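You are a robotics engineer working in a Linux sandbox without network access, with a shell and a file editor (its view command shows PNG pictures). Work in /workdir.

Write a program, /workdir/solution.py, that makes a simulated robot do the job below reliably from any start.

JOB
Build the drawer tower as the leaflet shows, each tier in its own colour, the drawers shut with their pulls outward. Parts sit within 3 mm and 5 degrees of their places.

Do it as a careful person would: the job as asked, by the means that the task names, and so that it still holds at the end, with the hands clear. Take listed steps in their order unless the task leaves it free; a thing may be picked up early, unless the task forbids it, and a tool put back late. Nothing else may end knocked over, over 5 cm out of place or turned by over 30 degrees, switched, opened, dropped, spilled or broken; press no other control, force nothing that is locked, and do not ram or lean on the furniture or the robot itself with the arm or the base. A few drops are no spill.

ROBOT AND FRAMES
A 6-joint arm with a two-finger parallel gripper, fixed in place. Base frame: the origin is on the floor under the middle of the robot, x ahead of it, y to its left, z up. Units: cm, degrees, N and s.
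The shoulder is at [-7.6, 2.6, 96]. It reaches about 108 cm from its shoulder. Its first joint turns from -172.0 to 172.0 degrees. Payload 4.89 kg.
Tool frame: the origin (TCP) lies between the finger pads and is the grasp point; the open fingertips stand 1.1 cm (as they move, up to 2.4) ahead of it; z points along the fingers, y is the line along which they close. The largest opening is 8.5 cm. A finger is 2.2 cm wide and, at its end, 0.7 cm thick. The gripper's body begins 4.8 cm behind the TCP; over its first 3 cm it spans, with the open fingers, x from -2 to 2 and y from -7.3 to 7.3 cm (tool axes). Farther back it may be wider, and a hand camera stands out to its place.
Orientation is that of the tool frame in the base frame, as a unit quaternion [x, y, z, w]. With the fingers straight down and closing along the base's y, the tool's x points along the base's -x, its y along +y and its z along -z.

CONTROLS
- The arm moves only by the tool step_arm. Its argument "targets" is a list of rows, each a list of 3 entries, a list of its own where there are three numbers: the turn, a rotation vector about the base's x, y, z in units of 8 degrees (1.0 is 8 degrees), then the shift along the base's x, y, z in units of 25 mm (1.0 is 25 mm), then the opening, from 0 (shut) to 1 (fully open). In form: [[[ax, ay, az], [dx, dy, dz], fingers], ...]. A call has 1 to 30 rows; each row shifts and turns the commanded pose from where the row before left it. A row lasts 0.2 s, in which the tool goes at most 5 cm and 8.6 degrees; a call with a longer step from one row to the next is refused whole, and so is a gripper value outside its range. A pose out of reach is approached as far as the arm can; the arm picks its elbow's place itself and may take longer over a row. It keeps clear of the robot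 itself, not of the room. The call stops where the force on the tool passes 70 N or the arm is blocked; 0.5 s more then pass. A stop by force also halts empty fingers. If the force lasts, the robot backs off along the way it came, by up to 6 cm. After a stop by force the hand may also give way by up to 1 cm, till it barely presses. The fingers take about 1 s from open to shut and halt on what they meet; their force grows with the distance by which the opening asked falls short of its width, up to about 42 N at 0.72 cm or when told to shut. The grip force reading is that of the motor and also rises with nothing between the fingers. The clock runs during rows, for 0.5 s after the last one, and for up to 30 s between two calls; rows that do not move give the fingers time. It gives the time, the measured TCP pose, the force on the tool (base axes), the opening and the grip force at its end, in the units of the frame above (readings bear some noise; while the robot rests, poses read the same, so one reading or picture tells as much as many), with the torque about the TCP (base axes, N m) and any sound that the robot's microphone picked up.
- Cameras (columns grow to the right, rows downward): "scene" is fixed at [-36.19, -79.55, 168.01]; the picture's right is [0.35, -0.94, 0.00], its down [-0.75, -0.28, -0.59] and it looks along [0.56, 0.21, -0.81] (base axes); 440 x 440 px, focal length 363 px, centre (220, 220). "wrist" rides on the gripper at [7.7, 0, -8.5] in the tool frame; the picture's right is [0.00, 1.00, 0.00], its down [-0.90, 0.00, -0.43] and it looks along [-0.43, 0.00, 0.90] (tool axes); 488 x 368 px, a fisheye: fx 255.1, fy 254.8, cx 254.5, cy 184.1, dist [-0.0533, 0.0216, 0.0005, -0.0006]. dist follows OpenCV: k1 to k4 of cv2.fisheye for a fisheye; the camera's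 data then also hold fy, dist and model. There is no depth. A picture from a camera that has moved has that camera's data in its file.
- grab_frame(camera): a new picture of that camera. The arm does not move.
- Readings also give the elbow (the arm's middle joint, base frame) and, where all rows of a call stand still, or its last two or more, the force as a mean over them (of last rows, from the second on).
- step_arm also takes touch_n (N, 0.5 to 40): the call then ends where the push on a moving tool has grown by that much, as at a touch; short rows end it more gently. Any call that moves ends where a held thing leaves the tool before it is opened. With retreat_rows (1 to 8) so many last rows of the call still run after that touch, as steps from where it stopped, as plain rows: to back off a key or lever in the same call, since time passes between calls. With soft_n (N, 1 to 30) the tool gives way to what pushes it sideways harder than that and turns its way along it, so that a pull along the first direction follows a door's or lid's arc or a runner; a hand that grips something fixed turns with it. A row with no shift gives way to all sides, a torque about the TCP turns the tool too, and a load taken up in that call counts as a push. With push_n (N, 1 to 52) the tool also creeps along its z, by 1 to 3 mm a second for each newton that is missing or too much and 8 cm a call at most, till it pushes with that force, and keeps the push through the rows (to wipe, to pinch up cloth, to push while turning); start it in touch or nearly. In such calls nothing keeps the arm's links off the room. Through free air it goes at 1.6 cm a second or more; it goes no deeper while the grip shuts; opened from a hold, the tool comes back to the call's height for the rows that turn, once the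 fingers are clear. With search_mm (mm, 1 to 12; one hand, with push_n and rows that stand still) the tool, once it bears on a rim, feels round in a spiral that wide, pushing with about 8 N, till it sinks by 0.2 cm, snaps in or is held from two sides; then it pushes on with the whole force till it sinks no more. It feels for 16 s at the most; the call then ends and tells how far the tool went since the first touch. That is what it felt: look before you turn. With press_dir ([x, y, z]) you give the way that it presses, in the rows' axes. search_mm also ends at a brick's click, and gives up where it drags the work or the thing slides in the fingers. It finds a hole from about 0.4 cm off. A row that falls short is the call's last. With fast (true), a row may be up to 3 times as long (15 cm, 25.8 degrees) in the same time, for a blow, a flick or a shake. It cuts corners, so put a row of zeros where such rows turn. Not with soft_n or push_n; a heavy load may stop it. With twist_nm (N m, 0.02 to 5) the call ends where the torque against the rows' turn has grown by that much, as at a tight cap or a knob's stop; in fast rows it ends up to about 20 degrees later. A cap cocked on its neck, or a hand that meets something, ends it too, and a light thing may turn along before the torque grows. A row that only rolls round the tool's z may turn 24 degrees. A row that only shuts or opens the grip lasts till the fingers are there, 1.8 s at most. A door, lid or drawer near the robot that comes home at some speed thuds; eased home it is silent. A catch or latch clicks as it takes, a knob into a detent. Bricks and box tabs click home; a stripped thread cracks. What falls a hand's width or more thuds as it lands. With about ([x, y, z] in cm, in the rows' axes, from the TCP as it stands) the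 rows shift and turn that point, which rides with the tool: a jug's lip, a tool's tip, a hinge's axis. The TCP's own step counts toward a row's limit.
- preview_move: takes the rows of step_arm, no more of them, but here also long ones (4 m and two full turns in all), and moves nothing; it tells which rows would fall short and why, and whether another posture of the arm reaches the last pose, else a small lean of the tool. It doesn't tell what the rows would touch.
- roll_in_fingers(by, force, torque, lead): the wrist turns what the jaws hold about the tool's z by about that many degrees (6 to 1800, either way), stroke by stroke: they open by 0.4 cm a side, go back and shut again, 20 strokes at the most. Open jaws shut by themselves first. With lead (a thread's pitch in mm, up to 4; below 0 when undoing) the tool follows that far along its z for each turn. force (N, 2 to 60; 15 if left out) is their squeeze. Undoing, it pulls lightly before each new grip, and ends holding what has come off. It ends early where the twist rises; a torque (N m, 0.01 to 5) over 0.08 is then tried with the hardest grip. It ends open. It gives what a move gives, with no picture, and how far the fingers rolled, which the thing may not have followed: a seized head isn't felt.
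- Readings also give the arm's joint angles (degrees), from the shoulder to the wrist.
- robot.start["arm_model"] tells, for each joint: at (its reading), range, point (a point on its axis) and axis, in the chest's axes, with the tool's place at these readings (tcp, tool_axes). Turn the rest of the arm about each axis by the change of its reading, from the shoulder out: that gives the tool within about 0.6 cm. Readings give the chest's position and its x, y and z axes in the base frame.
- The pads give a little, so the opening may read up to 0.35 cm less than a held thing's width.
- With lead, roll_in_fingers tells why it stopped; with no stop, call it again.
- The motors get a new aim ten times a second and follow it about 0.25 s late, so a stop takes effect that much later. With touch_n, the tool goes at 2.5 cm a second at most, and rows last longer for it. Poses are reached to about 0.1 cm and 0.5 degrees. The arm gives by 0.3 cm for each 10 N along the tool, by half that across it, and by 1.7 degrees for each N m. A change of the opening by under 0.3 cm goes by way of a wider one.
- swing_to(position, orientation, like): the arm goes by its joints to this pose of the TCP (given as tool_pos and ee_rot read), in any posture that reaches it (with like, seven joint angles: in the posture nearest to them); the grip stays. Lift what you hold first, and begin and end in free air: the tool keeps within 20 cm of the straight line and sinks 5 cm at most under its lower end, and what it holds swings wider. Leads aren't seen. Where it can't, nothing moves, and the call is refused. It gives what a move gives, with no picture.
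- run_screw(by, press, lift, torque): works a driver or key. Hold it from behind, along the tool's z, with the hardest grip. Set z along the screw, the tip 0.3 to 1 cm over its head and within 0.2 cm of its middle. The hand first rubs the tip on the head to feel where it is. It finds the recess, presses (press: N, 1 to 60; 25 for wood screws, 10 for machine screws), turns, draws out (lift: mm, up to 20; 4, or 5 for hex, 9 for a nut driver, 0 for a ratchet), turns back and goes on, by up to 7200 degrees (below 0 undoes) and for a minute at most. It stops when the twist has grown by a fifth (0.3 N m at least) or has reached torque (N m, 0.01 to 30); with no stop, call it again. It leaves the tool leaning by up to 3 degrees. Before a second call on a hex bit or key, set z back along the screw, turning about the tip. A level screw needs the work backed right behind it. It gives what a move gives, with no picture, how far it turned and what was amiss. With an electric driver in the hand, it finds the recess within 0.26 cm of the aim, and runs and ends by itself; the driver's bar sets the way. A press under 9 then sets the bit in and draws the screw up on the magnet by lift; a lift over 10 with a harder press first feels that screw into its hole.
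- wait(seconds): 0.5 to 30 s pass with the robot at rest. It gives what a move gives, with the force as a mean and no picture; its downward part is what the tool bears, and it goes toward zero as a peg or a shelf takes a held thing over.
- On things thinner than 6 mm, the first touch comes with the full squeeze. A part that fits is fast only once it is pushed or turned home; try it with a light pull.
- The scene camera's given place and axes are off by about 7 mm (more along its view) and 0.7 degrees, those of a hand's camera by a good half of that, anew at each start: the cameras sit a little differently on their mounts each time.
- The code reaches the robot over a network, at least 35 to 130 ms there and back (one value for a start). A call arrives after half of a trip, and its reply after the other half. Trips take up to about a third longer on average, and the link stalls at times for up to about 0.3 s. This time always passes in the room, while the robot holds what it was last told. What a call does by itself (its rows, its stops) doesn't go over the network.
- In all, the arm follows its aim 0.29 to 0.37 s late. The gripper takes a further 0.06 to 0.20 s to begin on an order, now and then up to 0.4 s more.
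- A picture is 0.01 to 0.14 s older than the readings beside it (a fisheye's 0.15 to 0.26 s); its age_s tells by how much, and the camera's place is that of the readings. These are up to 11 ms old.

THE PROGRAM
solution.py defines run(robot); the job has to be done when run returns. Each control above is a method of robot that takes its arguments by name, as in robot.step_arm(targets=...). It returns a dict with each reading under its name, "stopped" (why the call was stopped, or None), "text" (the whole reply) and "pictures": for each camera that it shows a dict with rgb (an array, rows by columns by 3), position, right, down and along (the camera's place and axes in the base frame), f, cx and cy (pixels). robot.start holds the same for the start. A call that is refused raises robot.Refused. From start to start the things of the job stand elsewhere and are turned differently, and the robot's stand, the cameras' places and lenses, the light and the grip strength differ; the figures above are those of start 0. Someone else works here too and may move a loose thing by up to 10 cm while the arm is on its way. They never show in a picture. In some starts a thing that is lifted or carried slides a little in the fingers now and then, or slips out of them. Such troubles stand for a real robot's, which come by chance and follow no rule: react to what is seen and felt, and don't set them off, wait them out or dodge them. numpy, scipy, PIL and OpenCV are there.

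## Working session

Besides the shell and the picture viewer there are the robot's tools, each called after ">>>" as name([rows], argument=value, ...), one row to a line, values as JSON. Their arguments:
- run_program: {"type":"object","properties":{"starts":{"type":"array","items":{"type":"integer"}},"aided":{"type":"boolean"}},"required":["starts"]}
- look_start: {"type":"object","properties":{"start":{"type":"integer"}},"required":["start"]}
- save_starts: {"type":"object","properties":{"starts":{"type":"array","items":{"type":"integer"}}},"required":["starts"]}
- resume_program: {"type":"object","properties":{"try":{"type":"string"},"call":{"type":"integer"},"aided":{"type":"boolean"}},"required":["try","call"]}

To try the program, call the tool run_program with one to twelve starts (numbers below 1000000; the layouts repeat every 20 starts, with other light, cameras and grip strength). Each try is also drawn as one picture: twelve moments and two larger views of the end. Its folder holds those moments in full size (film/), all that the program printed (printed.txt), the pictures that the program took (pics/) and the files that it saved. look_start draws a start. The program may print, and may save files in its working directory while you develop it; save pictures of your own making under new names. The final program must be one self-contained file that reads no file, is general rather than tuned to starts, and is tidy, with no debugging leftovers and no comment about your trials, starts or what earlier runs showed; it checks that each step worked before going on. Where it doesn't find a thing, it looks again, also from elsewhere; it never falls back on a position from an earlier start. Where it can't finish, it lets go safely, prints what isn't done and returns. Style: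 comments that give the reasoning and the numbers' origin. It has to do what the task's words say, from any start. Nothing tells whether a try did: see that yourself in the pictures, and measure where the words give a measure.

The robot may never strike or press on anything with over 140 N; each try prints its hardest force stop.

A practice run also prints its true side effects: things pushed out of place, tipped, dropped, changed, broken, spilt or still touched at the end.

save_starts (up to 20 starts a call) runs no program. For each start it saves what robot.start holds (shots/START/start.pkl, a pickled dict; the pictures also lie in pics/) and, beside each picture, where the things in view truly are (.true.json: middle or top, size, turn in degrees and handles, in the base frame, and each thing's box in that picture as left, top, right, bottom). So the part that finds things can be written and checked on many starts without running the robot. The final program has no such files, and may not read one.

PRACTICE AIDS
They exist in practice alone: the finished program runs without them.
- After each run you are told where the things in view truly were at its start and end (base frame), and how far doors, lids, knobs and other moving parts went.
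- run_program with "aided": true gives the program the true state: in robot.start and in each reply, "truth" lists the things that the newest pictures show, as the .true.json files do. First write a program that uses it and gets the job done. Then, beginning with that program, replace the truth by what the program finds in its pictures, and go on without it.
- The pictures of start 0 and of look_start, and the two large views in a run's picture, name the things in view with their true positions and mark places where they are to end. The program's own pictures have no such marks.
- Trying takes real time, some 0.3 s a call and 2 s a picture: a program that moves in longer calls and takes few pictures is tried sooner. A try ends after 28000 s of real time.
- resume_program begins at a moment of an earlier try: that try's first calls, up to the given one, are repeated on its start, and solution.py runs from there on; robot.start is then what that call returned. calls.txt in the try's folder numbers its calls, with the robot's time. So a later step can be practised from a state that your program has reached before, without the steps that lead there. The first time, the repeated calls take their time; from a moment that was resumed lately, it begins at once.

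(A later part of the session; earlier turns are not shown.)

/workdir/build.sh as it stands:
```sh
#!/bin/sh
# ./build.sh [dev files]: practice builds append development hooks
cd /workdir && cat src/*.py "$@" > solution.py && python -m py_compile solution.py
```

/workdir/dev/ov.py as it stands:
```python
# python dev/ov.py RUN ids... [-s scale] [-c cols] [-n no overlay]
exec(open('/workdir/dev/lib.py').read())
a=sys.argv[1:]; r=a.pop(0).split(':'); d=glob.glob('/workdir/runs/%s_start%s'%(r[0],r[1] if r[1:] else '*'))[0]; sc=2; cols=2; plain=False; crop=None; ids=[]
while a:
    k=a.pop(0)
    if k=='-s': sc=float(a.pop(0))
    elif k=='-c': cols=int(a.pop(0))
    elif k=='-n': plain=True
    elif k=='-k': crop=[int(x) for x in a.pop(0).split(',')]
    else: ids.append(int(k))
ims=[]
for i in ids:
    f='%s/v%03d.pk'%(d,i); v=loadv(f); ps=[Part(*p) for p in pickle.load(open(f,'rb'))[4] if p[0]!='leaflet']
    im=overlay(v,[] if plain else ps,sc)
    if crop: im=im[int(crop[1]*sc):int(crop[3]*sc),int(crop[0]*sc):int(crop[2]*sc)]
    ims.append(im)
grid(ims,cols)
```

>>> resume_program(try="060_start1152", call=410)

```text
start 1152: the program ran to its end; ended at 872 s after 130 calls; force stops 0; side effects: white drawer is still touched; picture: runs/061_start1152/film.png
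truly, at the start (base frame, cm): tower base middle [46.6, -62.6, 77.8], turned -132.0 degrees; side panel middle [29.5, -87.5, 78.6], turned 135.0 degrees; side panel middle [26.9, -84.9, 78.6], turned 135.0 degrees; wide drawer middle [63.2, -43.6, 77.6], turned -50.0 degrees; divider middle [14.4, -72.3, 77.3], turned 135.0 degrees; divider middle [12.2, -70.2, 77.3], turned 135.0 degrees; deck middle [62.1, -22.0, 78.2], turned -50.0 degrees; side panel middle [24.4, -82.4, 78.6], turned 135.0 degrees; side panel middle [21.8, -79.8, 78.6], turned 135.0 degrees; small drawer middle [37.1, -77.2, 77.6], turned 135.0 degrees; small drawer middle [29.2, -70.1, 77.6], turned -125.0 degrees; deck middle [73.3, -35.1, 78.2], turned -50.0 degrees; side panel middle [19.3, -77.3, 78.6], turned 135.0 degrees; side panel middle [16.8, -74.7, 78.6], turned 135.0 degrees; small drawer middle [18.7, -62.4, 77.6], turned -126.0 degrees; small drawer middle [29.8, -46.3, 77.1], turned 178.0 degrees
truly, at the end (base frame, cm): tower base middle [46.5, -49.2, 77.8], turned -147.0 degrees; side panel middle [41.1, -52.7, 78.3], turned -148.0 degrees; side panel middle [52.1, -45.7, 78.3], turned -147.0 degrees; wide drawer middle [46.2, -48.5, 78.1], turned -147.0 degrees; divider middle [14.4, -72.3, 77.3], turned 135.0 degrees; divider middle [48.0, -47.8, 80.0], turned -145.0 degrees; deck middle [62.1, -22.0, 78.2], turned -50.0 degrees; side panel middle [41.8, -53.5, 83.6], turned -147.0 degrees; side panel middle [52.8, -46.4, 83.6], turned -147.0 degrees; small drawer middle [37.1, -77.2, 77.6], turned 135.0 degrees; small drawer middle [40.8, -38.0, 84.1], turned -140.0 degrees; deck middle [47.3, -50.0, 88.5], turned -147.0 degrees; side panel middle [41.7, -53.5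, 89.0], turned -148.0 degrees; side panel middle [52.8, -46.5, 89.0], turned -147.0 degrees; small drawer middle [18.7, -62.4, 77.6], turned -126.0 degrees; small drawer middle [29.8, -46.3, 77.1], turned 178.0 degrees
trouble the white small drawer catches on the tower
The tower is built and its drawers are shut.
```

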